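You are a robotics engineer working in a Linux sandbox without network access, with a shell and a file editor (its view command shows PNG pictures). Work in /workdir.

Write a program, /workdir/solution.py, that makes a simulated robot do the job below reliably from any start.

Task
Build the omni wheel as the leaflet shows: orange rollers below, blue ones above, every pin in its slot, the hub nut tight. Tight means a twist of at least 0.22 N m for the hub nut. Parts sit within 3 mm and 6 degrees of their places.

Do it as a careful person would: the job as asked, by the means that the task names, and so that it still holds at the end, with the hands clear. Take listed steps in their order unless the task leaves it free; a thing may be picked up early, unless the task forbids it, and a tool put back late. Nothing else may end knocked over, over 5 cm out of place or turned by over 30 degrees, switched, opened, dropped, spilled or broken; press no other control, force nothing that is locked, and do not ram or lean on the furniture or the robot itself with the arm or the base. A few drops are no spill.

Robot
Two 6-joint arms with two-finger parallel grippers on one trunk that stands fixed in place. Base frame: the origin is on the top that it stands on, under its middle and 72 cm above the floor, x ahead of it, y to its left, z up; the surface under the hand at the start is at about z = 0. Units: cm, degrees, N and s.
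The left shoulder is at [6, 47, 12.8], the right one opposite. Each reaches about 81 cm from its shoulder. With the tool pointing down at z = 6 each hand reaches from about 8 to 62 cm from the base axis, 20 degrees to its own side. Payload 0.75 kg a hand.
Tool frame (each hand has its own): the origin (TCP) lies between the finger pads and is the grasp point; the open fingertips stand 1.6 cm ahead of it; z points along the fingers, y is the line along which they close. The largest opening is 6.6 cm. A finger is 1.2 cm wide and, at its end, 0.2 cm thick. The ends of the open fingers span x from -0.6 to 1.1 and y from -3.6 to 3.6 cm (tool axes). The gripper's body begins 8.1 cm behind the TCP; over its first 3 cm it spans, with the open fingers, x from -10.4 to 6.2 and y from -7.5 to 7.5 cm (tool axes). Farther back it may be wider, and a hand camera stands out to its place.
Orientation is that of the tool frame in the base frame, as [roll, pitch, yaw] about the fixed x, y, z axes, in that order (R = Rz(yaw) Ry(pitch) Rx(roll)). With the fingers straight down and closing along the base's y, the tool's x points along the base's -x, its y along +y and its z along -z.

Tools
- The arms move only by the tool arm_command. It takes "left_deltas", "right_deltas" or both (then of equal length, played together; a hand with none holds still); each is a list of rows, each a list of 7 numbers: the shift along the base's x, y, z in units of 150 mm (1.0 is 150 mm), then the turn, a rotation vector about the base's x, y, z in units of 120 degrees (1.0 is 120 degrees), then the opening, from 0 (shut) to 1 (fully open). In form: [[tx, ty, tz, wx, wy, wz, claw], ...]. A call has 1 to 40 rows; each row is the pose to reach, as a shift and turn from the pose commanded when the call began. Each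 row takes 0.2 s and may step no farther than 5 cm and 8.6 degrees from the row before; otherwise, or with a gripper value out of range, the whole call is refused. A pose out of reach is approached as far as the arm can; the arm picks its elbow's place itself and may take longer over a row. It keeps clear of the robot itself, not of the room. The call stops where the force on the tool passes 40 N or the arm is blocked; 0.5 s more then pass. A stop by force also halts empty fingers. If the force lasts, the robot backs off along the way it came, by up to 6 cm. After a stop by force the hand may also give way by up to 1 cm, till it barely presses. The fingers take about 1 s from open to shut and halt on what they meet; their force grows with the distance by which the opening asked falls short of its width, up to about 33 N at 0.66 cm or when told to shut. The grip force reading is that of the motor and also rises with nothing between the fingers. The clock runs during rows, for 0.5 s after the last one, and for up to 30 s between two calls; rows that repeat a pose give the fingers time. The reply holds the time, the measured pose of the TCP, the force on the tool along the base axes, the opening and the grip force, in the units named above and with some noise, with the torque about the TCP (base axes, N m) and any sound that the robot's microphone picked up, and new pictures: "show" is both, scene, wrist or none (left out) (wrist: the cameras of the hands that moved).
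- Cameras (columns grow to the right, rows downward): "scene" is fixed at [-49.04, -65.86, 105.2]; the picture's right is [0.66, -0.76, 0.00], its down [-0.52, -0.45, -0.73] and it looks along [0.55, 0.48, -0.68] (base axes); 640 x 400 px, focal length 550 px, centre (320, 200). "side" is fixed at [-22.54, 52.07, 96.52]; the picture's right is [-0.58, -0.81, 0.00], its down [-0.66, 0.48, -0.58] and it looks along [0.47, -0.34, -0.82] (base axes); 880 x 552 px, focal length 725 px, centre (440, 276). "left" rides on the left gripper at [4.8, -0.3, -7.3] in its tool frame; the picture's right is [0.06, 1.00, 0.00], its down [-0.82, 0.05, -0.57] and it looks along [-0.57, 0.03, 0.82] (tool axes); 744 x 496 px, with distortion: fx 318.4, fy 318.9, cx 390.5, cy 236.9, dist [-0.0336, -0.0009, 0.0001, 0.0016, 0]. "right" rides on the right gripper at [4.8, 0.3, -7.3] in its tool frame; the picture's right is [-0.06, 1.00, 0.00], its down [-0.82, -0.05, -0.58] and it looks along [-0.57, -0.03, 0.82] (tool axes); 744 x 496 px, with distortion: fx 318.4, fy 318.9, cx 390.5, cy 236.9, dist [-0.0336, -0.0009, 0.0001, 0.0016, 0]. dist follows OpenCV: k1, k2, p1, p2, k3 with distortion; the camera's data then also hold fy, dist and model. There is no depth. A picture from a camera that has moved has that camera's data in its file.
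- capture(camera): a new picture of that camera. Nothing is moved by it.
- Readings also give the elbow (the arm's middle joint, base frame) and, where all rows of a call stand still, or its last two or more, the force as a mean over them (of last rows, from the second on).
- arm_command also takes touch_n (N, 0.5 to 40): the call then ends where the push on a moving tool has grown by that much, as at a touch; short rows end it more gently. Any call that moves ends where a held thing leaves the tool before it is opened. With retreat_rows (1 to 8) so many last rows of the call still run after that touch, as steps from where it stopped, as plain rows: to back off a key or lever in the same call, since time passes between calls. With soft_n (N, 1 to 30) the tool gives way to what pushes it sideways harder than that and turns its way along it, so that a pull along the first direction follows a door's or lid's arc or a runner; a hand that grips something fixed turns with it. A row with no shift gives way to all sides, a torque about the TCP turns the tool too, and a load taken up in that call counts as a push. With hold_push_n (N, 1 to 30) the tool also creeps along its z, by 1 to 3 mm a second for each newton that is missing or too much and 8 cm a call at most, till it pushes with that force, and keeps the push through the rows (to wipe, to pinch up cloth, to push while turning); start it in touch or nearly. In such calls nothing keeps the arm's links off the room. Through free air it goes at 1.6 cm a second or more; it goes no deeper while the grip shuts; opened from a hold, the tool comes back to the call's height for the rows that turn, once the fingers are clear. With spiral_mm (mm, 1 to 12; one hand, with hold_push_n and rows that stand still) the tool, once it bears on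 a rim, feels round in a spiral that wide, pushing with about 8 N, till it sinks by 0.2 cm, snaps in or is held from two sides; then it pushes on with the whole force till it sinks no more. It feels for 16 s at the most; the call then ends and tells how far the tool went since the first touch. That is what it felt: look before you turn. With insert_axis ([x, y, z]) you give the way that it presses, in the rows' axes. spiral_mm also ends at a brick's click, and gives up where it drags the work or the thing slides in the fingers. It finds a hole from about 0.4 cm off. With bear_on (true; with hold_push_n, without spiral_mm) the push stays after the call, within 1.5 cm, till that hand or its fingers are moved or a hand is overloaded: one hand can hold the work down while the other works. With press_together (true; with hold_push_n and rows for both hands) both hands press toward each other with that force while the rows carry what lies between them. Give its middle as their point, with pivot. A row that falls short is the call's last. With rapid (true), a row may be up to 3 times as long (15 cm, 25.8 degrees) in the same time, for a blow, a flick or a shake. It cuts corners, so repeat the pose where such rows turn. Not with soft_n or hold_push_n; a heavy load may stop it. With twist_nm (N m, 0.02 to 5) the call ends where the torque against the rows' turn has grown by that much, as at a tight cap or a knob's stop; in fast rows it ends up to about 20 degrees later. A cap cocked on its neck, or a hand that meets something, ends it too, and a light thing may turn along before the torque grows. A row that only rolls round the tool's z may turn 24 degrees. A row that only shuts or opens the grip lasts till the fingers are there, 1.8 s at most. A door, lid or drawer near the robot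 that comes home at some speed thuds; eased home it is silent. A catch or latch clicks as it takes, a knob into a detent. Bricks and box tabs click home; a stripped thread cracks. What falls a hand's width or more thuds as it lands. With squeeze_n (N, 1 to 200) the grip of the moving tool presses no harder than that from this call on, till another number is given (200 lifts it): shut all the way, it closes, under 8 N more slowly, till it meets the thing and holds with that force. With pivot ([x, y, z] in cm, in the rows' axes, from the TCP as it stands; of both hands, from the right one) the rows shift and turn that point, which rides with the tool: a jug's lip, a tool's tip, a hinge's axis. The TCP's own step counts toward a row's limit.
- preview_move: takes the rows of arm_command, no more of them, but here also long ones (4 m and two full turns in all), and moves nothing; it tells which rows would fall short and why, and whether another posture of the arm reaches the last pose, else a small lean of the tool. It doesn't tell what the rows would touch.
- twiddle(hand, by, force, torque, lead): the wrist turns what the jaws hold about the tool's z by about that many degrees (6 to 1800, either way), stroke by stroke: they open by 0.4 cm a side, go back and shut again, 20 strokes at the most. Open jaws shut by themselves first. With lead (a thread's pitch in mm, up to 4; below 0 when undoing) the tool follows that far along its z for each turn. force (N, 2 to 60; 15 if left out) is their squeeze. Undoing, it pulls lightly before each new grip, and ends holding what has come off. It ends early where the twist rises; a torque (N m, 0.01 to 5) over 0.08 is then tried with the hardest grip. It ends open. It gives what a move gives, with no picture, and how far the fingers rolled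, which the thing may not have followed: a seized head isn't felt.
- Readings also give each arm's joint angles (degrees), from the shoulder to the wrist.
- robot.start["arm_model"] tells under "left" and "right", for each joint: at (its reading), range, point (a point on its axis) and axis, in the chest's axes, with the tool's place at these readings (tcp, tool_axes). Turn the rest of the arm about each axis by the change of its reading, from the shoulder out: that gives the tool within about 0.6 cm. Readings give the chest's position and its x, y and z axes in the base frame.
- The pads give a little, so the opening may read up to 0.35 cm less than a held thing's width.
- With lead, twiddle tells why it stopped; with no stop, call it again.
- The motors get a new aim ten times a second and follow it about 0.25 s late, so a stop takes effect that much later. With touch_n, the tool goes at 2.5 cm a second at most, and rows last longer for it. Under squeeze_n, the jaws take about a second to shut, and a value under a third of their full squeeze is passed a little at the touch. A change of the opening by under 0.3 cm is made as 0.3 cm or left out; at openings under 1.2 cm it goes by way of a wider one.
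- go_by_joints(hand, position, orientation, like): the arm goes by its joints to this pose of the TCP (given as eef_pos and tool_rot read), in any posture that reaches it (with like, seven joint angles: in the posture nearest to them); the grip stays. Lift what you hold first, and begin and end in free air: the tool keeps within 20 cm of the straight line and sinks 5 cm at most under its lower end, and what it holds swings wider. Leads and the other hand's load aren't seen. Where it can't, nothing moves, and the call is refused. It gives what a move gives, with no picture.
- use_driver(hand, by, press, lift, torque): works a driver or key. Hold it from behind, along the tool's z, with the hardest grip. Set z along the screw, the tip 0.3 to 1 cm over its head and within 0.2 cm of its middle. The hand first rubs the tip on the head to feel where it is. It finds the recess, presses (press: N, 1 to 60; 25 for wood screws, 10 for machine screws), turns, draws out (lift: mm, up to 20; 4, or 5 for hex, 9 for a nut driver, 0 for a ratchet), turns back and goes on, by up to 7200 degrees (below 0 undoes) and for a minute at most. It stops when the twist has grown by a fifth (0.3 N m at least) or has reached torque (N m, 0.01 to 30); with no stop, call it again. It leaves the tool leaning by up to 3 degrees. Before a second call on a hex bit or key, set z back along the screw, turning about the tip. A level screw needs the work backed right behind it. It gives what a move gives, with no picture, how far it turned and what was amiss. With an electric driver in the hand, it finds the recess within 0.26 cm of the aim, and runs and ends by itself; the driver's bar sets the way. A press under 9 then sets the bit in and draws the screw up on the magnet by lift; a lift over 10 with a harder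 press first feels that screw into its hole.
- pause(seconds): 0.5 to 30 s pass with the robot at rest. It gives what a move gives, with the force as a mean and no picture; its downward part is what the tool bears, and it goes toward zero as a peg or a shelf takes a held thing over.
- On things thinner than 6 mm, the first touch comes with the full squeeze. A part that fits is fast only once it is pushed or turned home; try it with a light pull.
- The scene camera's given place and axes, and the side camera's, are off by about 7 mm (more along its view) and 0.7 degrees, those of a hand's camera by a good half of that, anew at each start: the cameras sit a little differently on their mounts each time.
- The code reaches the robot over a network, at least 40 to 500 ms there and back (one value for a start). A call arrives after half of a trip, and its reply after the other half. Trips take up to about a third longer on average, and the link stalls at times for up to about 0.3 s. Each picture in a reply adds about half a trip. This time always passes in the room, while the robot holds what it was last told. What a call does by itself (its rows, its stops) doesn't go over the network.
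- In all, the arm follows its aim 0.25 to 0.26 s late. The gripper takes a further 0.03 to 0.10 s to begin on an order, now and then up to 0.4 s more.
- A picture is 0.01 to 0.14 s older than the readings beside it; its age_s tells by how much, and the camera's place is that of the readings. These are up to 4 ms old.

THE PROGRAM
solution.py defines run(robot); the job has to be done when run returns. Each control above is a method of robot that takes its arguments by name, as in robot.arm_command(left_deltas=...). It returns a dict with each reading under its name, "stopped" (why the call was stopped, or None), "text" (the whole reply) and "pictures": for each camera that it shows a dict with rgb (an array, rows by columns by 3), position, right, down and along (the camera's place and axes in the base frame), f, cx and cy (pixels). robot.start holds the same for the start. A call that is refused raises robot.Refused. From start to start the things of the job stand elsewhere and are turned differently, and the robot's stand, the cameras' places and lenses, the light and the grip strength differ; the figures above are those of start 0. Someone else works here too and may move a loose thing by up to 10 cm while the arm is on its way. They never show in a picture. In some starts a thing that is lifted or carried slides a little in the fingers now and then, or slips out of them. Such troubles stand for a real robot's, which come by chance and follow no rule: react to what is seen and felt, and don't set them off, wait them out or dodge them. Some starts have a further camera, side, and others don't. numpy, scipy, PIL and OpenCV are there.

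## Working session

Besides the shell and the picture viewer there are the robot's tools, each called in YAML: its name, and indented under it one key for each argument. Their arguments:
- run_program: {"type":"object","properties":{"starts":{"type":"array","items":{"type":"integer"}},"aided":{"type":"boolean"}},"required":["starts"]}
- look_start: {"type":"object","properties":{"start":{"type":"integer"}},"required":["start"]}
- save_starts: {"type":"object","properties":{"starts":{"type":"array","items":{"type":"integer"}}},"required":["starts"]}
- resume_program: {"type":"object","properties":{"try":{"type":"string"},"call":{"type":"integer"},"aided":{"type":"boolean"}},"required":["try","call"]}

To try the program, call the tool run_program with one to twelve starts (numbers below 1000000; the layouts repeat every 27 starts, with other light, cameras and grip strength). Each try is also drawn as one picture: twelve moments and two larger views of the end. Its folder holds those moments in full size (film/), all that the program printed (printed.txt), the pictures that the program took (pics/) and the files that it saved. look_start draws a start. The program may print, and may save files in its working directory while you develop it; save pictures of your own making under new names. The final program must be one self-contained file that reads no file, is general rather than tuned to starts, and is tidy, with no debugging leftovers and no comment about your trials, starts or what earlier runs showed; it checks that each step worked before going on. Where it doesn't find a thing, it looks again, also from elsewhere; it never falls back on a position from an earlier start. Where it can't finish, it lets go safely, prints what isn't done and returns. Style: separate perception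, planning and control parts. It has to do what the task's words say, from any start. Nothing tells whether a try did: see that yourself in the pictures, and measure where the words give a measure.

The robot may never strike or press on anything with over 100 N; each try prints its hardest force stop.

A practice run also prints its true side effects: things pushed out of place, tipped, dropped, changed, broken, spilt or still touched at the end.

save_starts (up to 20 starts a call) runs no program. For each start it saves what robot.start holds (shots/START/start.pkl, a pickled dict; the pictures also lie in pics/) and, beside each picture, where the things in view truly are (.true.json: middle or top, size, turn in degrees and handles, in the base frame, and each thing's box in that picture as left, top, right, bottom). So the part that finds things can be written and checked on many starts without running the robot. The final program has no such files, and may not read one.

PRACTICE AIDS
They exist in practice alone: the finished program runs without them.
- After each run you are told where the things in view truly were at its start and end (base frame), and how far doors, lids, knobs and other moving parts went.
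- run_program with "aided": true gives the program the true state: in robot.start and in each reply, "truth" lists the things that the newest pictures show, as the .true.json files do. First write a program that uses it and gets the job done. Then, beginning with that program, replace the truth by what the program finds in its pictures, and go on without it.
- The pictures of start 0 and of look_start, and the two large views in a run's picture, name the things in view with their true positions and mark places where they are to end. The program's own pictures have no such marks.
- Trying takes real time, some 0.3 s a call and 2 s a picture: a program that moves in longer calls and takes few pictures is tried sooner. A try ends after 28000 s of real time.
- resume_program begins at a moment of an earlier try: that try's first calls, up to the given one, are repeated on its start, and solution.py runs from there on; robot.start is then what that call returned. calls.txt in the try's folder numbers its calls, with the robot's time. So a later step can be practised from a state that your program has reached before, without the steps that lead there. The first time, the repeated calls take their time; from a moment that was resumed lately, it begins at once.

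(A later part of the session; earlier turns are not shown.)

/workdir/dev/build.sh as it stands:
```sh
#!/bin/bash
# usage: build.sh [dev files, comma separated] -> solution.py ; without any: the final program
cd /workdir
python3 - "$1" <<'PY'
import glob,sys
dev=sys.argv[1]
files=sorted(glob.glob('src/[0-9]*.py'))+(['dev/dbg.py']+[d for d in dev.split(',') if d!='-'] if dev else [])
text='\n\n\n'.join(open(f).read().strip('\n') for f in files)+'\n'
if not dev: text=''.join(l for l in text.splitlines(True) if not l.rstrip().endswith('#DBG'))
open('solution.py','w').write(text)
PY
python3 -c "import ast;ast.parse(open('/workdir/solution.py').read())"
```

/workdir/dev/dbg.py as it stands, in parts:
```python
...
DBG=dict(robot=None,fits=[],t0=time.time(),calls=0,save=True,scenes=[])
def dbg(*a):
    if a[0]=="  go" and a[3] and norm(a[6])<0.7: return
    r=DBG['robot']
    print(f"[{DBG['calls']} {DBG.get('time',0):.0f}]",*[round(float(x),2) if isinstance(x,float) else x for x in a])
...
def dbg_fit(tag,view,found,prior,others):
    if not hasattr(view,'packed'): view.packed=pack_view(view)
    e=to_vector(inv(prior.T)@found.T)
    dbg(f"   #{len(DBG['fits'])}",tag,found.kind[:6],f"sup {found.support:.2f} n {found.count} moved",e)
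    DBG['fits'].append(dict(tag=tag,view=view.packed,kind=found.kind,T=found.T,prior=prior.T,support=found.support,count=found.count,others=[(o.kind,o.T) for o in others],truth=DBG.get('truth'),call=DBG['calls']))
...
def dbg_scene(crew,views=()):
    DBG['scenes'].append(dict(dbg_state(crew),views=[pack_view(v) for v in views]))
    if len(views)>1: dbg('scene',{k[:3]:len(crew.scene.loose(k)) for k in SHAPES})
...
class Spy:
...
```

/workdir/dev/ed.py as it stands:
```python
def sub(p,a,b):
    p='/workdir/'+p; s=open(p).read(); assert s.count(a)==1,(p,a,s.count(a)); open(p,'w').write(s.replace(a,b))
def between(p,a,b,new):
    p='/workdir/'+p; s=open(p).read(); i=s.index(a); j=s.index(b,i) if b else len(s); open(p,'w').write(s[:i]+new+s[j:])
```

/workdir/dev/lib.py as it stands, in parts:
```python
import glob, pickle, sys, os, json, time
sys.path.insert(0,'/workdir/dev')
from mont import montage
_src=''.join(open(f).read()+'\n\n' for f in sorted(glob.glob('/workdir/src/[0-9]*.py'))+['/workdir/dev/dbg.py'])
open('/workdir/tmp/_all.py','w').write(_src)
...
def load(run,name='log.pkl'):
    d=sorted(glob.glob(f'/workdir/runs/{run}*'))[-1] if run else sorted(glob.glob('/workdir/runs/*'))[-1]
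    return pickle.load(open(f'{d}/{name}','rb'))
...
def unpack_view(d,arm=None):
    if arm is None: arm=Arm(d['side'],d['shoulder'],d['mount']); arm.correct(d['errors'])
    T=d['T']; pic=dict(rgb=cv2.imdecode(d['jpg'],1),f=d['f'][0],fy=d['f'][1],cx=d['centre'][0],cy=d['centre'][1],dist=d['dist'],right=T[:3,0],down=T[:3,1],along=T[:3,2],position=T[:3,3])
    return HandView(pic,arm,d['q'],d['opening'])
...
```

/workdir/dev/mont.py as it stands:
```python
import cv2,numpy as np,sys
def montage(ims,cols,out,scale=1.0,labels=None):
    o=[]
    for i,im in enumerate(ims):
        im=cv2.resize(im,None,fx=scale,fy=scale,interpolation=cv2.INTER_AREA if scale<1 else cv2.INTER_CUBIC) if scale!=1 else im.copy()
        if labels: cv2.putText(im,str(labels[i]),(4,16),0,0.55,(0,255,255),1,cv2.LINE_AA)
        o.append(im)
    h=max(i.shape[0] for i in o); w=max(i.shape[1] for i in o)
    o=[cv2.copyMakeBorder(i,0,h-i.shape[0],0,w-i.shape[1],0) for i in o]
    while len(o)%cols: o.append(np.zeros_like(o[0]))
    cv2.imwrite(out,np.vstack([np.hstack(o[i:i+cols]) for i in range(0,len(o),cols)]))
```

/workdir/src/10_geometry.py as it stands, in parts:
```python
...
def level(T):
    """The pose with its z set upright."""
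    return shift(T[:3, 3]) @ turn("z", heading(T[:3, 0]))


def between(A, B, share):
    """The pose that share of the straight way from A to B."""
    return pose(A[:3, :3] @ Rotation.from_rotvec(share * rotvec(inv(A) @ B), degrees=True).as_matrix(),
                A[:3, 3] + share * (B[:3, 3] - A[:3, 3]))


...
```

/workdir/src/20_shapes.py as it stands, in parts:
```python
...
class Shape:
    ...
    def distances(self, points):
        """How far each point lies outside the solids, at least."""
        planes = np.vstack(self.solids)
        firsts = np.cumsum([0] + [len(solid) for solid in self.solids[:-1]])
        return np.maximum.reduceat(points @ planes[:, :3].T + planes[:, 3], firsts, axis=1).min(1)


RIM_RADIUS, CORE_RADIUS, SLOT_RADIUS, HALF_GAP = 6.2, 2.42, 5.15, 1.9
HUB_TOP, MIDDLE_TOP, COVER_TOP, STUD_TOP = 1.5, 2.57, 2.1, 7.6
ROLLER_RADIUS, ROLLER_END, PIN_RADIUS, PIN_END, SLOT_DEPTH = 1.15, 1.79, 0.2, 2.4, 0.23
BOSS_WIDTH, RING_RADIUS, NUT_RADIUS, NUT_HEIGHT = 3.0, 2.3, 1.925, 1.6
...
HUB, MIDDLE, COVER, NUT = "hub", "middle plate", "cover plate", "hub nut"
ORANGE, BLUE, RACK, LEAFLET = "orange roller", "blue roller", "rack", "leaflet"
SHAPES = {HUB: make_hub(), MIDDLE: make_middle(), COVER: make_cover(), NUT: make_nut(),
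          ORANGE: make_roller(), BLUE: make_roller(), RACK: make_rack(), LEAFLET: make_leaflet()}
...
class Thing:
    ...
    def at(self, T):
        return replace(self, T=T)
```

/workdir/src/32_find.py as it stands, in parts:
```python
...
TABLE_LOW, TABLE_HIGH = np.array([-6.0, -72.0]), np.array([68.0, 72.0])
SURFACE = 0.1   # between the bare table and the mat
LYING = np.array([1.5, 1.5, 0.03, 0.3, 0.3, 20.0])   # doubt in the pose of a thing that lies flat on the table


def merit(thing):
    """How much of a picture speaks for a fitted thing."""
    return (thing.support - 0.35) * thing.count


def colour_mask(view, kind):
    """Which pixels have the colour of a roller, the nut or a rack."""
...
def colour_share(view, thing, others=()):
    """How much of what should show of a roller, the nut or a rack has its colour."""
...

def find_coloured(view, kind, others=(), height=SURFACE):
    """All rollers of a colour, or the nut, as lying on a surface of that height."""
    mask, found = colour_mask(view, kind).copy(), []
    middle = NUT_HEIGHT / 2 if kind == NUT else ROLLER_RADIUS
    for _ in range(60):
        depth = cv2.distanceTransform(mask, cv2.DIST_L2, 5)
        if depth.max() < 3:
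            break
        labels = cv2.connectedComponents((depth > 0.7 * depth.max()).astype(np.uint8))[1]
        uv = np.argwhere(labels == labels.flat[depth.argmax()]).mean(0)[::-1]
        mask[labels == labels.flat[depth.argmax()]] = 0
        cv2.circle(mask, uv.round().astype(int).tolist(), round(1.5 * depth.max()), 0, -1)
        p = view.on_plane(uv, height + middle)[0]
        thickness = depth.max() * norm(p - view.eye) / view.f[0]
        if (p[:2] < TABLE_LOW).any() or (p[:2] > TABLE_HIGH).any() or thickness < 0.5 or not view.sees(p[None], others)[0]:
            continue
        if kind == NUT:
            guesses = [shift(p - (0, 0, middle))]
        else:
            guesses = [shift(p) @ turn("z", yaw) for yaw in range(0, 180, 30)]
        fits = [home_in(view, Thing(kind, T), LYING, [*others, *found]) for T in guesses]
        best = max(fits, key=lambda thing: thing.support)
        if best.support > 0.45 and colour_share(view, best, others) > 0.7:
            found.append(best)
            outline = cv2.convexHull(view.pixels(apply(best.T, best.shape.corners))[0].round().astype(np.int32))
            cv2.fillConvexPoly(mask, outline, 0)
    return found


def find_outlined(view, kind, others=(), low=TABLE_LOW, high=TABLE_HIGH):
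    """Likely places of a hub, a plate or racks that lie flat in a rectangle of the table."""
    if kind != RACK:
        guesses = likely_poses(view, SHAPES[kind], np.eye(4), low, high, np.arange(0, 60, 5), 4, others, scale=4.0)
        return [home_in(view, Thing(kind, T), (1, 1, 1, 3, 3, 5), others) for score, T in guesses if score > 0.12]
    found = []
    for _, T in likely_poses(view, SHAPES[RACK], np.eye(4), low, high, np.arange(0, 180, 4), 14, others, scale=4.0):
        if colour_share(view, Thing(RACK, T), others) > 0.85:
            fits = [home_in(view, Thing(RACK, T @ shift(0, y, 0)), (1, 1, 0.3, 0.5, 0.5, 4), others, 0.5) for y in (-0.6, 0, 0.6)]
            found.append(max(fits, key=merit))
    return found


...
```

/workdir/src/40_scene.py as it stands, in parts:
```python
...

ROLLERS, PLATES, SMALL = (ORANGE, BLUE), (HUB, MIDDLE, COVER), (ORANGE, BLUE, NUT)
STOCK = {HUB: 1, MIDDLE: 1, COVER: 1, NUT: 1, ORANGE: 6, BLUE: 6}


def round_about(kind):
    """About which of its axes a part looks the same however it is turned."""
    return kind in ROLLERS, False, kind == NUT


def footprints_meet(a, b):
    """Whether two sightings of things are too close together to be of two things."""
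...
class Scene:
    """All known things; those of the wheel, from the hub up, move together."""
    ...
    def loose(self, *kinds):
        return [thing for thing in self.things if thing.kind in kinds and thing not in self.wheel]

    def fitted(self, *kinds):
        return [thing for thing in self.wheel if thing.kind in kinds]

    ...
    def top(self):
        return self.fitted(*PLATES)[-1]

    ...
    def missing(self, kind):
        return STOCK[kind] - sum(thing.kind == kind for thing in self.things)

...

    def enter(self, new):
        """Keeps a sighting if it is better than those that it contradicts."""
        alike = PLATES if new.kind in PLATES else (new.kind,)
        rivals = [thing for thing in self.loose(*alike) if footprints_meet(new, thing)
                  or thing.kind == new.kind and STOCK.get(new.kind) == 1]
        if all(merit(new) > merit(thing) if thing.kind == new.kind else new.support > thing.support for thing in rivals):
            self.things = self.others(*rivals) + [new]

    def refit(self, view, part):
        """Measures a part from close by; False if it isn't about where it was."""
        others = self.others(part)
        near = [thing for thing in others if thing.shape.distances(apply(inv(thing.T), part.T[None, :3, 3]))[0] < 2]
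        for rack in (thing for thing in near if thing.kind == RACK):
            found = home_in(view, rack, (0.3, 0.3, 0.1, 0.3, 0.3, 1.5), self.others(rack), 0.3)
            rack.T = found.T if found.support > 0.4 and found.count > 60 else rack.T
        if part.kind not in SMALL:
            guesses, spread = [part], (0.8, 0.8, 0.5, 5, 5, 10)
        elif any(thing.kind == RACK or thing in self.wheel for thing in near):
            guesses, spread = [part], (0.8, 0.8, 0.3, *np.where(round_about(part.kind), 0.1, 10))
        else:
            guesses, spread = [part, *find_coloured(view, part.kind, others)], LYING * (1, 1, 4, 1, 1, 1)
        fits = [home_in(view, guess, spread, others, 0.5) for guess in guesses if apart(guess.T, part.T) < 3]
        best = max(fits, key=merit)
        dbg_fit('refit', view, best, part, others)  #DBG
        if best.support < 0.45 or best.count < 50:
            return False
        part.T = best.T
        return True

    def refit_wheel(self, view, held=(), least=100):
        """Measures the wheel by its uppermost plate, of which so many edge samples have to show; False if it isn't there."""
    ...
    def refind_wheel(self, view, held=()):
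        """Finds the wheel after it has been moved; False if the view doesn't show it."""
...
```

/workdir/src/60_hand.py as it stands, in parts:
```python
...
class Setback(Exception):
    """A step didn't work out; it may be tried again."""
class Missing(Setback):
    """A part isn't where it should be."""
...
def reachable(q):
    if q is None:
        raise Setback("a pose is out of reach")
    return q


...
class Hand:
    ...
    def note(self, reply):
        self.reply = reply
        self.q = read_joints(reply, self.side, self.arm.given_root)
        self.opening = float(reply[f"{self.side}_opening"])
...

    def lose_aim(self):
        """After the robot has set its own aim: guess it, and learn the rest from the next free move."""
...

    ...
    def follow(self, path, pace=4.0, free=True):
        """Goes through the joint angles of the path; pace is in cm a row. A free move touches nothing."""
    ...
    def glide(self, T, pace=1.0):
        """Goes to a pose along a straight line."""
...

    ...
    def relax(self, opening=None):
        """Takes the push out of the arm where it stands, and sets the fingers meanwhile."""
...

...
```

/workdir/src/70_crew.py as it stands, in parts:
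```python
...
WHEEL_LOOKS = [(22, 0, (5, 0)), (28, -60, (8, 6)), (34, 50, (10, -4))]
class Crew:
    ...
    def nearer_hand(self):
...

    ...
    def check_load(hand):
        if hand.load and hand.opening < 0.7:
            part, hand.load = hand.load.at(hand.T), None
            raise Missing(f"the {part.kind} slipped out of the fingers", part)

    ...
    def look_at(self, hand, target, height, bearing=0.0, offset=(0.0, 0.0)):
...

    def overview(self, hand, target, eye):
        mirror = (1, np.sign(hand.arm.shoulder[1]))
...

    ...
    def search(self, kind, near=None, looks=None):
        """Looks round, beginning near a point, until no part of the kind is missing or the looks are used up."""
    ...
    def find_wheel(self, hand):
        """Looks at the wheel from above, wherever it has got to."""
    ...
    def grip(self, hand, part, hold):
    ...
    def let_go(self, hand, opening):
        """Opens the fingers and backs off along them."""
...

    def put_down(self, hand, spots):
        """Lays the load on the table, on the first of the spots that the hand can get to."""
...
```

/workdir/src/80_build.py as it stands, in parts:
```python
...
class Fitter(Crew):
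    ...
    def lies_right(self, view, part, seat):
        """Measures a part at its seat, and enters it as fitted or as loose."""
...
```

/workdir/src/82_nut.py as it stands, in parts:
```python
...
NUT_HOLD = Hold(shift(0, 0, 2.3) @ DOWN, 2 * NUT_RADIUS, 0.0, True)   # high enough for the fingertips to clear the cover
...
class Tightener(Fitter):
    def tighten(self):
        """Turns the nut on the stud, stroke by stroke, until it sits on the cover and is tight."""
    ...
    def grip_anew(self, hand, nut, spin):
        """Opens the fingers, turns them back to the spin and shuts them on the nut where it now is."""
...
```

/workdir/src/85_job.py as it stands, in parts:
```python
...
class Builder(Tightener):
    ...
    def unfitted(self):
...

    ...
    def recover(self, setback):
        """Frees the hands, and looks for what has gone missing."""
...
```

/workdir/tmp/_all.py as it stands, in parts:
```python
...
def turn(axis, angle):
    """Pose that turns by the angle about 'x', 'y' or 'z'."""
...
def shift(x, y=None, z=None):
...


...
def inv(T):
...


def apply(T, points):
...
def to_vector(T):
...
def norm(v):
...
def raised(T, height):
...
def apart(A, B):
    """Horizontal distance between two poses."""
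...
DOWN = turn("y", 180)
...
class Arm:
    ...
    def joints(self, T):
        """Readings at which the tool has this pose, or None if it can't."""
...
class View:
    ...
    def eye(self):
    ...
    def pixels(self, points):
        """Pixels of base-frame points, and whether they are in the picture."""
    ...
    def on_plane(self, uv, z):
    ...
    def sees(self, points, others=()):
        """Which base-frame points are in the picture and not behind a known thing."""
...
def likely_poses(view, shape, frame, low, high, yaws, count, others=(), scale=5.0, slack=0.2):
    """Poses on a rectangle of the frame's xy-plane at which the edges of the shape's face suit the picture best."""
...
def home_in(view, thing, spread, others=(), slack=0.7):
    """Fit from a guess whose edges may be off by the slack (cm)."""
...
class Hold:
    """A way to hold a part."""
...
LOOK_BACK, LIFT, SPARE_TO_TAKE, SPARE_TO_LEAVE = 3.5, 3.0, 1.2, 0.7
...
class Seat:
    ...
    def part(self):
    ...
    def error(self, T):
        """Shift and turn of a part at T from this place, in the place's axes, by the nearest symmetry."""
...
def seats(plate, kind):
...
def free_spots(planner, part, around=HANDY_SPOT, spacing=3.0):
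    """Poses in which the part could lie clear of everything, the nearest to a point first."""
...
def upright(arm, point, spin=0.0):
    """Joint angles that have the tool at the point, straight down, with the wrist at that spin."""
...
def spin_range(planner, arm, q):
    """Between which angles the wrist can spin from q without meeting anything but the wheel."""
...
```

```bash
cd /workdir && cp -r src old/src_021 && cat dev/ed.py && cat > tmp/e1.py <<'EOF'
import sys; sys.path.insert(0,'/workdir/dev')
from ed import *
S='/workdir/src/'
sub(S+'40_scene.py','''ROLLERS, PLATES, SMALL = (ORANGE, BLUE), (HUB, MIDDLE, COVER), (ORANGE, BLUE, NUT)
STOCK''','STOCK')
sub(S+'20_shapes.py','''SHAPES = {HUB''','''ROLLERS, PLATES, SMALL = (ORANGE, BLUE), (HUB, MIDDLE, COVER), (ORANGE, BLUE, NUT)
SHAPES = {HUB''')
sub(S+'40_scene.py','''def round_about(kind):
    """About which of its axes a part looks the same however it is turned."""
    return kind in ROLLERS, False, kind == NUT


''','')
sub(S+'32_find.py','''def merit(thing):''','''def doubt(kind, shifts, turns):
    """Doubt in a part's pose; there is none in a turn that leaves it looking the same."""
    return np.r_[np.broadcast_to(shifts, 3), np.where((kind in ROLLERS, False, kind == NUT), 0.1, turns)]


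def merit(thing):''')
between(S+'32_find.py','def find_coloured(','def find_outlined(','''def rests(thing, others):
    """Whether a small part would touch the table or another thing, and not lie within one."""
    corners = apply(thing.T, thing.shape.corners)
    gaps = [other.shape.distances(apply(inv(other.T), corners)).min() for other in others
            if other.kind != LEAFLET and apart(other.T, thing.T) < other.shape.radius + 3]
    return abs(min([corners[:, 2].min(), *gaps])) < 0.7


def poses_behind(view, uv, kind, others, fallen):
    """Poses of a roller or the nut that would have its middle at a pixel."""
    middle, origin = (NUT_HEIGHT / 2, shift(0, 0, -NUT_HEIGHT / 2)) if kind == NUT else (ROLLER_RADIUS, np.eye(4))
    turns = [np.eye(4)] if kind == NUT else [turn("z", yaw) for yaw in range(0, 180, 30)]
    if fallen:
        turns += [turn("z", yaw) @ turn("y", 25) for yaw in range(0, 360, 40)]
    points = [view.on_plane(uv, height + middle)[0] for height in (FALLEN_HEIGHTS if fallen else [SURFACE])]
    poses = [shift(p) @ turned @ origin for p in points for turned in turns
             if (p[:2] > TABLE_LOW).all() and (p[:2] < TABLE_HIGH).all() and view.sees(p[None], others)[0]]
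    return [T for T in poses if not fallen or rests(Thing(kind, T), others)]


def find_coloured(view, kind, others=(), fallen=False):
    """Rollers of a colour, or the nut, that lie on the table or, if fallen, anyhow on the other things."""
    mask, found = colour_mask(view, kind).copy(), []

    def strike_out(thing):
        uv, inside = view.pixels(apply(thing.T, thing.shape.corners))
        if inside.any():
            cv2.fillConvexPoly(mask, cv2.convexHull(uv.round().astype(np.int32)), 0)

    for thing in others:
        if thing.kind == kind:
            strike_out(thing)
    for _ in range(60):
        depth = cv2.distanceTransform(mask, cv2.DIST_L2, 5)
        if depth.max() < 3:
            break
        labels = cv2.connectedComponents((depth > 0.7 * depth.max()).astype(np.uint8))[1]
        uv = np.argwhere(labels == labels.flat[depth.argmax()]).mean(0)[::-1]
        mask[labels == labels.flat[depth.argmax()]] = 0
        cv2.circle(mask, uv.round().astype(int).tolist(), round(1.5 * depth.max()), 0, -1)
        if depth.max() * norm(view.on_plane(uv, 1.0)[0] - view.eye) < 0.5 * view.f[0]:
            continue
        fits = [home_in(view, Thing(kind, T), doubt(kind, 1.0, 15) if fallen else LYING, [*others, *found])
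                for T in poses_behind(view, uv, kind, others, fallen)]
        best = max([thing for thing in fits if not fallen or rests(thing, others)], key=merit, default=None)
        if best and best.support > (0.55 if fallen else 0.45) and colour_share(view, best, others) > 0.7:
            found.append(best)
            strike_out(best)
    return found


def find_fallen(view, kind, others, low=TABLE_LOW, high=TABLE_HIGH):
    """Parts that have come to rest on other things in a rectangle of the table, at any height and aslant."""
    if kind in SMALL:
        return [thing for thing in find_coloured(view, kind, others, True)
                if (thing.T[:2, 3] > low).all() and (thing.T[:2, 3] < high).all()]
    guesses = [guess for height in FALLEN_HEIGHTS for guess in
               likely_poses(view, SHAPES[kind], shift(0, 0, height), low, high, np.arange(0, 60, 5), 2, others, 4.0, 0.3)]
    slants = [np.eye(4)] + [turn("z", way) @ turn("y", 14) @ turn("z", -way) for way in range(0, 360, 60)]
    fits = [home_in(view, Thing(kind, T @ slant), doubt(kind, 1.5, 10), others, 0.9)
            for _, T in sorted(guesses, key=lambda guess: -guess[0])[:8] for slant in slants]
    fits = [home_in(view, thing, doubt(kind, 1.5, 10), others) for thing in sorted(fits, key=merit)[-4:]]
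    fits = [thing for thing in fits
            if thing.support > 0.55 and thing.count > 250 and apply(thing.T, thing.shape.corners)[:, 2].min() > -0.6]
    return sorted(fits, key=merit)[-1:]


''')
sub(S+'32_find.py','''LYING = np''','''FALLEN_HEIGHTS = np.arange(SURFACE, 7.6, 0.8)
LYING = np''')
sub(S+'40_scene.py','''    def enter(self, new):''','''    def note_fallen(self, view, kind):
        """Enters missing parts of a kind that the view shows on top of other things."""
        for thing in find_fallen(view, kind, self.things) if self.missing(kind) > 0 else ():
            self.enter(thing)

    def enter(self, new):''')
between(S+'40_scene.py','''        if part.kind not in SMALL:
            guesses, spread''','''        dbg_fit('refit\'''','''        if part.kind not in SMALL:
            guesses, spread = [part], (0.8, 0.8, 0.5, 5, 5, 10)
        elif any(thing.kind == RACK or thing in self.wheel for thing in near):
            guesses, spread = [part], doubt(part.kind, (0.8, 0.8, 0.3), 10)
        else:
            guesses, spread = [part, *find_coloured(view, part.kind, others)], LYING * (1, 1, 4, 1, 1, 1)
        fits = [home_in(view, guess, spread, others, 0.5) for guess in guesses if apart(guess.T, part.T) < 3]
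        if max(fits, key=merit).support < 0.55:
            fallen = find_fallen(view, part.kind, others, part.T[:2, 3] - 10, part.T[:2, 3] + 10)
            fits += [thing for thing in fallen if apart(thing.T, part.T) < 3]
        best = max(fits, key=merit)
''')
sub(S+'40_scene.py',"spread = (0.3, 0.3, 0.3, *np.where(round_about(load.kind), 0.1, 4))","spread = doubt(load.kind, 0.3, 4)")
sub(S+'40_scene.py','''    def others(self, *things):''','''    def astray(self, kind):
        """Loose parts that lie on the wheel or against it."""
        return [part for part in self.loose(kind) if apart(part.T, self.top.T) < RIM_RADIUS + 2]

    def others(self, *things):''')

# --- hand
sub(S+'60_hand.py','''            if self.reply["stopped"]:
                self.lose_aim()
                return False
        return True
''','''            if self.reply["stopped"]:
                self.lose_aim()
            if self.load and self.opening < 0.7:
                part, self.load = self.load.at(self.T), None
                raise Missing(f"the {part.kind} slipped out of the fingers", part)
            if self.reply["stopped"]:
                return False
        return True
''')
between(S+'70_crew.py','''    @staticmethod
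    def check_load''','''    # ---- looking''','')
sub(S+'70_crew.py','''            self.check_load(hand)
            if went''','''            if went''')
sub(S+'70_crew.py','''1.5)
        self.check_load(hand)
''','''1.5)
''')
sub(S+'80_build.py','''        self.check_load(hand)
''','')
sub(S+'70_crew.py','went = hand.follow(path)','went = hand.follow(path, 2.5 if hand.load else 4.0)')
sub(S+'70_crew.py','''        hand.relax(opening)
        T, hand.load = hand.T, None
''','''        hand.load = None
        hand.relax(opening)
        T = hand.T
''')
sub(S+'70_crew.py','''        hand.glide(raised(hand.T, LIFT), 1.5)
''','''        on_stud = part.kind not in ROLLERS and apart(part.T, self.scene.top.T) < RIM_RADIUS
        hand.glide(raised(hand.T, max(LIFT, on_stud * (STUD_TOP + 0.8 - part.T[2, 3]))), 1.5)
''')
sub(S+'70_crew.py','''        self.scene = Scene()
''','''        self.scene, self.chance = Scene(), np.random.default_rng(0)
''')
between(S+'70_crew.py','''        for spot in spots[:looks]:''','''    def find_wheel''','''        for hand, target, eye in spots[:looks]:
            if self.scene.missing(kind) <= 0:
                return
            if view := self.overview(hand, target, eye + self.chance.uniform(-2.5, 2.5, 2)):
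                dbg('  search', kind, hand.side, target)  #DBG
                for other in STOCK:
                    if other == kind or other in SMALL:
                        self.scene.note(view, other)
                if self.scene.fitted(HUB) and near is not None:
                    self.scene.note_fallen(view, kind)
                dbg_scene(self, [view])  #DBG

''')
EOF
python3 tmp/e1.py && sed -n '/def search/,/def find_wheel/p' src/70_crew.py
```

```text
def sub(p,a,b):
    p='/workdir/'+p; s=open(p).read(); assert s.count(a)==1,(p,a,s.count(a)); open(p,'w').write(s.replace(a,b))
def between(p,a,b,new):
    p='/workdir/'+p; s=open(p).read(); i=s.index(a); j=s.index(b,i) if b else len(s); open(p,'w').write(s[:i]+new+s[j:])Traceback (most recent call last):
  File "/workdir/tmp/e1.py", line 4, in <module>
    sub(S+'40_scene.py','''ROLLERS, PLATES, SMALL = (ORANGE, BLUE), (HUB, MIDDLE, COVER), (ORANGE, BLUE, NUT)
    ~~~^^^^^^^^^^^^^^^^^^^^^^^^^^^^^^^^^^^^^^^^^^^^^^^^^^^^^^^^^^^^^^^^^^^^^^^^^^^^^^^^^^^^^^^^^^^^^^^^^^^^^^
    STOCK''','STOCK')
    ^^^^^^^^^^^^^^^^^
  File "/workdir/dev/ed.py", line 2, in sub
    p='/workdir/'+p; s=open(p).read(); assert s.count(a)==1,(p,a,s.count(a)); open(p,'w').write(s.replace(a,b))
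                       ~~~~^^^
FileNotFoundError: [Errno 2] No such file or directory: '/workdir//workdir/src/40_scene.py'
```

```bash
cd /workdir && sed -i "s#^S='/workdir/src/'#S='src/'#" tmp/e1.py && python3 - <<'EOF'
s=open('/workdir/tmp/e1.py').read()
s=s.replace("if self.scene.fitted(HUB) and near is not None:","if fallen:")
s+='''
sub(S+'70_crew.py','def search(self, kind, near=None, looks=None):','def search(self, kind, near=None, looks=None, fallen=False):')
between(S+'82_nut.py','NUT_HOLD =','class Tightener',"""NUT_HOLD = Hold(shift(0, 0, 2.3) @ DOWN, 2 * NUT_RADIUS, 0.0, True)   # high enough for the fingertips to clear the cover
# Under the running push the wheel slips on the table once the nut is down, which spares the thread.
RUNNING_PUSH = 3.0
PULLS = ((8.0, 2.5), (14.0, 3.0), (20.0, 3.4), (20.0, 3.4))   # push that holds the wheel, and degrees by which the wrist is wound up
SEATING_TWIST, TIGHT_TWIST = 0.15, 0.41   # N m as read, with the wrist's friction; the job asks for 0.22
MOST_TURNS = 11


""")
between(S+'82_nut.py','    def tighten','    def grip_anew',"""    def tighten(self):
        \\"\\"\\"Turns the nut on the stud, stroke by stroke, until it sits on the cover and is tight.\\"\\"\\"
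        hand, nut = self.nearer_hand(), self.scene.fitted(NUT)[0]
        self.grip(hand, nut, NUT_HOLD)
        low, high = spin_range(self.planner, hand.arm, hand.q)
        try:
            for _ in range(math.ceil(360 * MOST_TURNS / max(high - low, 40))):
                if self.stroke(hand, high, nearly_down=self.nut_height(nut) < 0.25):
                    break
                self.grip_anew(hand, nut, low)
            else:
                raise Setback("the nut doesn't get tight")
        finally:
            self.let_go(hand, NUT_HOLD.width + SPARE_TO_TAKE)
        self.check_nut(self.find_wheel(hand), nut)
        if self.nut_height(nut) > 0.35:
            raise Setback("the nut is fast before it is down")

    def on_stud(self, hand, height, spin=0.0):
        return reachable(upright(hand.arm, np.r_[self.scene.top.T[:2, 3], height], spin))

    def nut_height(self, nut):
        return seats(self.scene.top, NUT)[0].error(nut.T)[2]

    def check_nut(self, view, nut):
        if not self.lies_right(view, nut, seats(self.scene.top, NUT)[0]):
            raise Setback("the nut isn't on the stud")

    def stroke(self, hand, end, nearly_down):
        \\"\\"\\"Turns the nut till the wrist is at the end or the wheel turns along; True if the nut is tight by then.\\"\\"\\"
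        for spin in np.linspace(hand.q[5], end, 2 + int((end - hand.q[5]) / (45 if nearly_down else 160)))[1:]:
            hand.spin(self.on_stud(hand, hand.T[2, 3] - 0.03), spin, 20, RUNNING_PUSH)
            dbg('  stroke', spin, hand.q[5], hand.twist, hand.opening, hand.T[2, 3])  #DBG
            if hand.opening < NUT_HOLD.width - 0.4:
                raise Missing("the nut has left the fingers", self.scene.top)
            if hand.twist > SEATING_TWIST or nearly_down and spin == end:
                borne = self.pull_tight(hand)
                if borne > 2 * SEATING_TWIST:
                    return borne > TIGHT_TWIST
        return False

    @staticmethod
    def pull_tight(hand):
        \\"\\"\\"Presses the wheel onto the table and winds the springy wrist up; returns the most twist that the nut has borne.\\"\\"\\"
        q, height, borne = hand.q, hand.T[2, 3], 0.0
        for push, windup in PULLS:
            hand.spin(q, hand.q[5] + windup, 1.0, push)
            dbg('  tight', push, hand.q[5] - q[5], hand.twist, hand.T[2, 3] - height)  #DBG
            if hand.twist < SEATING_TWIST or hand.T[2, 3] < height - 0.5:
                break
            if (borne := max(borne, hand.twist)) > TIGHT_TWIST:
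                break
        return borne

""")
sub(S+'82_nut.py','        self.nut_height(view, nut)\\n','        self.check_nut(view, nut)\\n')

between(S+'80_build.py','    def rollers_lie_right','    def measure',"""    def lies_in_a_seat(self, view, part):
        return self.lies_right(view, part, min(seats(self.scene.base_for(part.kind), part.kind),
                                               key=lambda seat: apart(seat.part.T, part.T)))

    def rollers_lie_right(self, view):
        \\"\\"\\"Checks the rollers that no plate covers yet.\\"\\"\\"
        kind = {HUB: ORANGE, MIDDLE: BLUE}.get(self.scene.top.kind)
        return all([self.lies_in_a_seat(view, roller) for roller in self.scene.fitted(kind)])

    def review_wheel(self, kind):
        \\"\\"\\"Looks for parts of the kind that have fallen onto the wheel, into their places or not.\\"\\"\\"
        scene, hand = self.scene, self.nearer_hand()
        for look in WHEEL_LOOKS:
            if view := self.look_at(hand, scene.top.T[:3, 3], *look):
                if kind in SMALL and (scene.refit_wheel(view) or scene.refind_wheel(view)):
                    self.rollers_lie_right(view)
                scene.note_fallen(view, kind)
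                for part in scene.astray(kind):
                    self.lies_in_a_seat(view, part)
                if scene.missing(kind) <= 0:
                    return

""")
sub(S+'80_build.py',"""        return self.lies_right(view, part, min(seats(self.scene.base_for(part.kind), part.kind),
                                               key=lambda seat: apart(seat.part.T, part.T)))""","""        return self.lies_right(view, part, min(seats(self.scene.top, part.kind), key=lambda seat: apart(seat.part.T, part.T)))""")
between(S+'85_job.py','    def recover','        if not astray and',"""    def recover(self, setback):
        \\"\\"\\"Frees the hands, and looks for what has gone missing.\\"\\"\\"
        scene, lost = self.scene, setback.part if isinstance(setback, Missing) else None
        if lost not in scene.wheel:
            scene.things = scene.others(lost)
        for hand in self.hands:
            if hand.load:
                self.put_down(hand, free_spots(self.planner, hand.load, hand.T[:2, 3]))
            elif hand.T[2, 3] < 14 and hand.arm.joints(raised(hand.T, LIFT)) is not None:
                hand.glide(raised(hand.T, LIFT), 1.5)
        if lost in scene.wheel:
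            self.find_wheel(self.nearer_hand())
        elif lost and apart(lost.T, scene.top.T) > 15:
            self.search(lost.kind, lost.T[:3, 3], 3, fallen=True)
        for kind in self.unfitted()[:1] if scene.wheel else ():
            if scene.missing(kind) > 0 or scene.astray(kind):
                self.review_wheel(kind)
                self.search(kind, scene.top.T[:3, 3], 4, fallen=True)

    def add(self, kind):
        \\"\\"\\"Carries a part of the kind to the wheel, or a stage of the way.\\"\\"\\"
        scene = self.scene
        if not scene.loose(kind):
            self.search(kind, fallen=True)
        if not scene.loose(kind):
            raise Setback(f"no {kind} is to be seen")
        astray = scene.astray(kind)
""")
sub(S+'85_job.py','not self.rollers_lie_right(hand)','not self.rollers_lie_right(self.find_wheel(hand))')
'''
open('/workdir/tmp/e1.py','w').write(s)
EOF
python3 tmp/e1.py && dev/build.sh - && cat src/82_nut.py && sed -n '/def recover/,/def withdraw/p' src/85_job.py
```

```text
# ============================================================================
# Control, part 4: screwing the nut down
# ============================================================================

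NUT_HOLD = Hold(shift(0, 0, 2.3) @ DOWN, 2 * NUT_RADIUS, 0.0, True)   # high enough for the fingertips to clear the cover
# Under the running push the wheel slips on the table once the nut is down, which spares the thread.
RUNNING_PUSH = 3.0
PULLS = ((8.0, 2.5), (14.0, 3.0), (20.0, 3.4), (20.0, 3.4))   # push that holds the wheel, and degrees by which the wrist is wound up
SEATING_TWIST, TIGHT_TWIST = 0.15, 0.41   # N m as read, with the wrist's friction; the job asks for 0.22
MOST_TURNS = 11


class Tightener(Fitter):
    def tighten(self):
        """Turns the nut on the stud, stroke by stroke, until it sits on the cover and is tight."""
        hand, nut = self.nearer_hand(), self.scene.fitted(NUT)[0]
        self.grip(hand, nut, NUT_HOLD)
        low, high = spin_range(self.planner, hand.arm, hand.q)
        try:
            for _ in range(math.ceil(360 * MOST_TURNS / max(high - low, 40))):
                if self.stroke(hand, high, nearly_down=self.nut_height(nut) < 0.25):
                    break
                self.grip_anew(hand, nut, low)
            else:
                raise Setback("the nut doesn't get tight")
        finally:
            self.let_go(hand, NUT_HOLD.width + SPARE_TO_TAKE)
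        self.check_nut(self.find_wheel(hand), nut)
        if self.nut_height(nut) > 0.35:
            raise Setback("the nut is fast before it is down")

    def on_stud(self, hand, height, spin=0.0):
        return reachable(upright(hand.arm, np.r_[self.scene.top.T[:2, 3], height], spin))

    def nut_height(self, nut):
        return seats(self.scene.top, NUT)[0].error(nut.T)[2]

    def check_nut(self, view, nut):
        if not self.lies_right(view, nut, seats(self.scene.top, NUT)[0]):
            raise Setback("the nut isn't on the stud")

    def stroke(self, hand, end, nearly_down):
        """Turns the nut till the wrist is at the end or the wheel turns along; True if the nut is tight by then."""
        for spin in np.linspace(hand.q[5], end, 2 + int((end - hand.q[5]) / (45 if nearly_down else 160)))[1:]:
            hand.spin(self.on_stud(hand, hand.T[2, 3] - 0.03), spin, 20, RUNNING_PUSH)
            dbg('  stroke', spin, hand.q[5], hand.twist, hand.opening, hand.T[2, 3])  #DBG
            if hand.opening < NUT_HOLD.width - 0.4:
                raise Missing("the nut has left the fingers", self.scene.top)
            if hand.twist > SEATING_TWIST or nearly_down and spin == end:
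                borne = self.pull_tight(hand)
                if borne > 2 * SEATING_TWIST:
                    return borne > TIGHT_TWIST
        return False

    @staticmethod
    def pull_tight(hand):
        """Presses the wheel onto the table and winds the springy wrist up; returns the most twist that the nut has borne."""
        q, height, borne = hand.q, hand.T[2, 3], 0.0
        for push, windup in PULLS:
            hand.spin(q, hand.q[5] + windup, 1.0, push)
            dbg('  tight', push, hand.q[5] - q[5], hand.twist, hand.T[2, 3] - height)  #DBG
            if hand.twist < SEATING_TWIST or hand.T[2, 3] < height - 0.5:
                break
            if (borne := max(borne, hand.twist)) > TIGHT_TWIST:
                break
        return borne

    def grip_anew(self, hand, nut, spin):
        """Opens the fingers, turns them back to the spin and shuts them on the nut where it now is."""
        hand.relax()
        hand.set_fingers(NUT_HOLD.width + 1.6)
        hand.spin(self.on_stud(hand, hand.T[2, 3]), spin, 22)
        view = hand.look()
        if not (self.scene.refit_wheel(view) or self.scene.refind_wheel(view)):
            raise Missing("the wheel isn't where it was", self.scene.top)
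        self.check_nut(view, nut)
        T = hand.arm.tool(self.on_stud(hand, (nut.T @ inv(NUT_HOLD.T))[2, 3], hand.q[5]))
        if norm(T[:3, 3] - hand.T[:3, 3]) > 0.25:
            hand.settle(T, 0.15)
        hand.set_fingers(0)
        if abs(hand.opening - NUT_HOLD.width) > 0.4:
            raise Setback("the fingers didn't get hold of the nut")
    def recover(self, setback):
        """Frees the hands, and looks for what has gone missing."""
        scene, lost = self.scene, setback.part if isinstance(setback, Missing) else None
        if lost not in scene.wheel:
            scene.things = scene.others(lost)
        for hand in self.hands:
            if hand.load:
                self.put_down(hand, free_spots(self.planner, hand.load, hand.T[:2, 3]))
            elif hand.T[2, 3] < 14 and hand.arm.joints(raised(hand.T, LIFT)) is not None:
                hand.glide(raised(hand.T, LIFT), 1.5)
        if lost in scene.wheel:
            self.find_wheel(self.nearer_hand())
        elif lost and apart(lost.T, scene.top.T) > 15:
            self.search(lost.kind, lost.T[:3, 3], 3, fallen=True)
        for kind in self.unfitted()[:1] if scene.wheel else ():
            if scene.missing(kind) > 0 or scene.astray(kind):
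                self.review_wheel(kind)
                self.search(kind, scene.top.T[:3, 3], 4, fallen=True)

    def add(self, kind):
        """Carries a part of the kind to the wheel, or a stage of the way."""
        scene = self.scene
        if not scene.loose(kind):
            self.search(kind, fallen=True)
        if not scene.loose(kind):
            raise Setback(f"no {kind} is to be seen")
        astray = scene.astray(kind)
        if not astray and (carry := plan_shift(self.planner, kind)):
            dbg('SHIFT', carry.part.T[:3, 3], to_vector(inv(carry.part.T) @ carry.spot), carry.arm.side, carry.cost)  #DBG
            self.shift_wheel(self.hand_of(carry.arm), carry.hold, carry.spot)
        carry = plan_carry(self.planner, astray or scene.loose(kind), free_seats(scene, kind), self.failed,
                           aside=bool(astray) and kind in PLATES)
        if carry is None:
            raise Setback(f"no hand can take the {kind}")
        dbg('CARRY', kind, carry.part.T[:3, 3], carry.arm.side, 'lean', tilt(carry.hold.T), 'cost', carry.cost, 'seat' if carry.seat else carry.spot[:3, 3], carry.seat and carry.seat.part.T[:3, 3])  #DBG
        hand = self.hand_of(carry.arm)
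        if carry.seat and kind in PLATES and not self.rollers_lie_right(self.find_wheel(hand)):
            raise Setback("a roller has left its slots")
        self.failed.append(carry)   # until the wheel gets further
        self.take(hand, carry.part, carry.hold)
        if carry.seat is None:
            self.put_down(hand, [carry.spot, *free_spots(self.planner, carry.part, carry.spot[:2, 3])])
        else:
            self.fit(hand, carry.seat)

    def withdraw(self):
```

```bash
cd /workdir && cat > dev/x_drop.py <<'EOF'
DROP=dict(rng=None,plan=None,n=0,hand=None,done={})
_take=Crew.take
def take(self,hand,part,hold):
    if DROP['rng'] is None: DROP['rng']=np.random.default_rng(int(abs(part.T[0,3])*1000))
    r=DROP['rng']; n=DROP['done'].get(part.kind,0)
    go=r.random()<(0.35 if part.kind in ROLLERS else 0.8) and n<(3 if part.kind in ROLLERS else 2)
    w=[.1,.55,.25,.1] if part.kind in ROLLERS+(NUT,) else [.1,.3,.35,.25]
    DROP.update(plan=r.choice(4,p=w) if go else None,n=0,hand=hand)
    return _take(self,hand,part,hold)
Crew.take=take
_ga=Spy.__getattr__
def ga(self,name):
    f=_ga(self,name)
    if name!='arm_command': return f
    def g(**k):
        h=DROP['hand']
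        if h is None or not h.load or DROP['plan'] is None or f'{h.side}_deltas' not in k: return f(**k)
        DROP['n']+=1
        if DROP['n']-1!=DROP['plan']: return f(**k)
        rows=k[f'{h.side}_deltas']; r=int(DROP['rng'].integers(1,len(rows)+1)); rows=[list(x) for x in rows[:r+2]]
        for x in rows[r-1:]: x[6]=min(1.0,(h.opening+1.2)/6.6)
        rows+=[rows[-1]]*2
        DROP['plan']=None; DROP['done'][h.load.kind]=DROP['done'].get(h.load.kind,0)+1
        rep=f(**{f'{h.side}_deltas':rows})
        dbg('DROP',h.load.kind,'call',DROP['n']-1,'row',r,'of',len(k[f'{h.side}_deltas']),'at',np.array(rep[f'{h.side}_eef_pos']))
        rep=dict(f(**{f'{h.side}_deltas':[[0,0,0,0,0,0,0]]})); rep['stopped']='test'
        return rep
    return g
Spy.__getattr__=ga
EOF
cat dev/brief.sh; cat > tmp/t_fallen.py <<'EOF'
exec(open('/workdir/dev/lib.py').read())
L=load('021_start8')
# nut on stud and middle plate on the hub, found as fallen parts
for tag,kind in (('refit',NUT),('refit',MIDDLE),('refit',COVER),('refit',BLUE),('refit',ORANGE)):
    idx=[i for i,f in enumerate(L['fits']) if f['tag']==tag and f['kind']==kind and f['support']>0.6]
    for i in (idx[0],idx[-1] if kind!=NUT else idx[-2]):
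        f=L['fits'][i]; v=unpack_view(f['view']); oth=[Thing(k,T) for k,T in f['others']]
        t=time.time(); r=find_fallen(v,kind,oth,f['T'][:2,3]-20,f['T'][:2,3]+20)
        print(kind,i,f['T'][:3,3],'%.1fs'%(time.time()-t),[(to_vector(inv(f['T'])@x.T)[:5],round(x.support,2),x.count) for x in r])
EOF
python3 tmp/t_fallen.py
```

```text
#!/bin/bash
# compact story of a run
python3 - "$@" <<'PY'
import sys,glob,re
for run in sys.argv[1:]:
  for d in sorted(glob.glob(f'/workdir/runs/{run}*')):
    out=[];cur=''
    for l in open(d+'/printed.txt'):
        l=l.rstrip()
        m=re.match(r'\[(\d+) (\d+)\] CARRY (\w+) \w+ \[(.*?)\] (\w+) lean (\S+) cost (\S+) (\w*)',l)
        if m:
            out.append(cur); p=[round(float(x)) for x in m[4].split()[:2]]
            cur=f"{m[1]}:{m[3][:3]}{p}{m[5][0]} c{float(m[7]):.0f}{'' if m[8]=='seat' else ' relay'} "
        elif 'hover error' in l: cur+='h'
        elif 'down error' in l: cur+='d'
        elif ' gate ' in l: cur+='g'
        elif 'RESULT' in l: cur+='+' if 'True' in l else '?'
        elif ' search ' in l: cur+='s'
        elif '  go ' in l: cur+='~'
        elif ' stroke ' in l: cur+='t'
        elif ' tight ' in l: cur+='T'+l.split()[-1]
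        elif re.search('SETBACK|SHIFT|Traceback|STOPPED|GAVE|Error|NUT|HOVER|^real|scene|refind|[Nn]ot done|[Dd]one',l): cur+=' <'+l[:110]+'> '
    print(d.split('/')[-1],' | '.join(out+[cur]))
PY
hub nut 151 [ 45.27 -19.34  -0.02] 0.8s [(array([-0.  ,  0.  , -0.02,  0.1 ,  0.81]), 0.71, 168)]
hub nut 172 [19.31  2.49  6.39] 0.6s [(array([-0.02, -0.03,  0.03, -0.39,  0.95]), 0.61, 126)]
middle plate 66 [43.58 46.81  0.04] 6.4s [(array([ 0.  , -0.  , -0.  ,  0.  , -0.01]), 0.76, 995)]
middle plate 77 [20.17  2.08  1.66] 7.1s [(array([-0.  ,  0.  ,  0.  ,  0.01,  0.  ]), 0.77, 848)]
cover plate 141 [ 33.91 -35.21   0.11] 3.8s [(array([-0.  , -0.  , -0.  , -0.04,  0.01]), 0.79, 541)]
cover plate 150 [19.98  2.3   4.22] 5.1s [(array([-0.,  0., -0., -0.,  0.]), 0.77, 411)]
blue roller 78 [45.09 14.48  1.13] 0.7s [(array([ -0.09,   0.01,  -0.2 , -14.98,   4.61]), 0.78, 164)]
blue roller 140 [14.92  2.85  3.75] 2.6s [(array([ 0.03,  0.04,  0.13, 13.06, -4.96]), 0.84, 133)]
orange roller 0 [33.37  5.91  1.46] 0.9s [(array([-0.01,  0.  ,  0.04,  0.98, -3.87]), 0.87, 161)]
orange roller 65 [24.28 -0.65  1.7 ] 2.9s [(array([ 0.06,  0.1 ,  0.24,  1.55, -4.04]), 0.9, 133)]
```

```bash
cd /workdir && python3 - <<'EOF'
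import sys; sys.path.insert(0,'/workdir/dev')
from ed import *
sub('src/10_geometry.py','''def between(A''','''def unrolled(T):
    """The pose turned about its x so that its y is level."""
    return level(T) @ turn("y", -math.degrees(math.asin(T[2, 0])))


def between(A''')
sub('src/32_find.py','''            found.append(best)
            strike_out''','''            found.append(best if kind == NUT else best.at(unrolled(best.T)))
            strike_out''')
sub('dev/brief.sh',"cur+='T'+l.split()[-1]","cur+='T'+l.split()[-2]")
sub('dev/brief.sh',"SETBACK|SHIFT","DROP|SETBACK|SHIFT")
sub('dev/brief.sh',"cur+=' <'+l[:110]+'> '","cur+=' <'+re.sub(r' +',' ',l.replace('SETBACK ','!').replace('slipped out of the fingers','slipped').replace('the ','').replace(\"isn't where it was\",'moved'))[:75]+'> '")
EOF
dev/build.sh dev/x_drop.py
```

```text
(no output)
```

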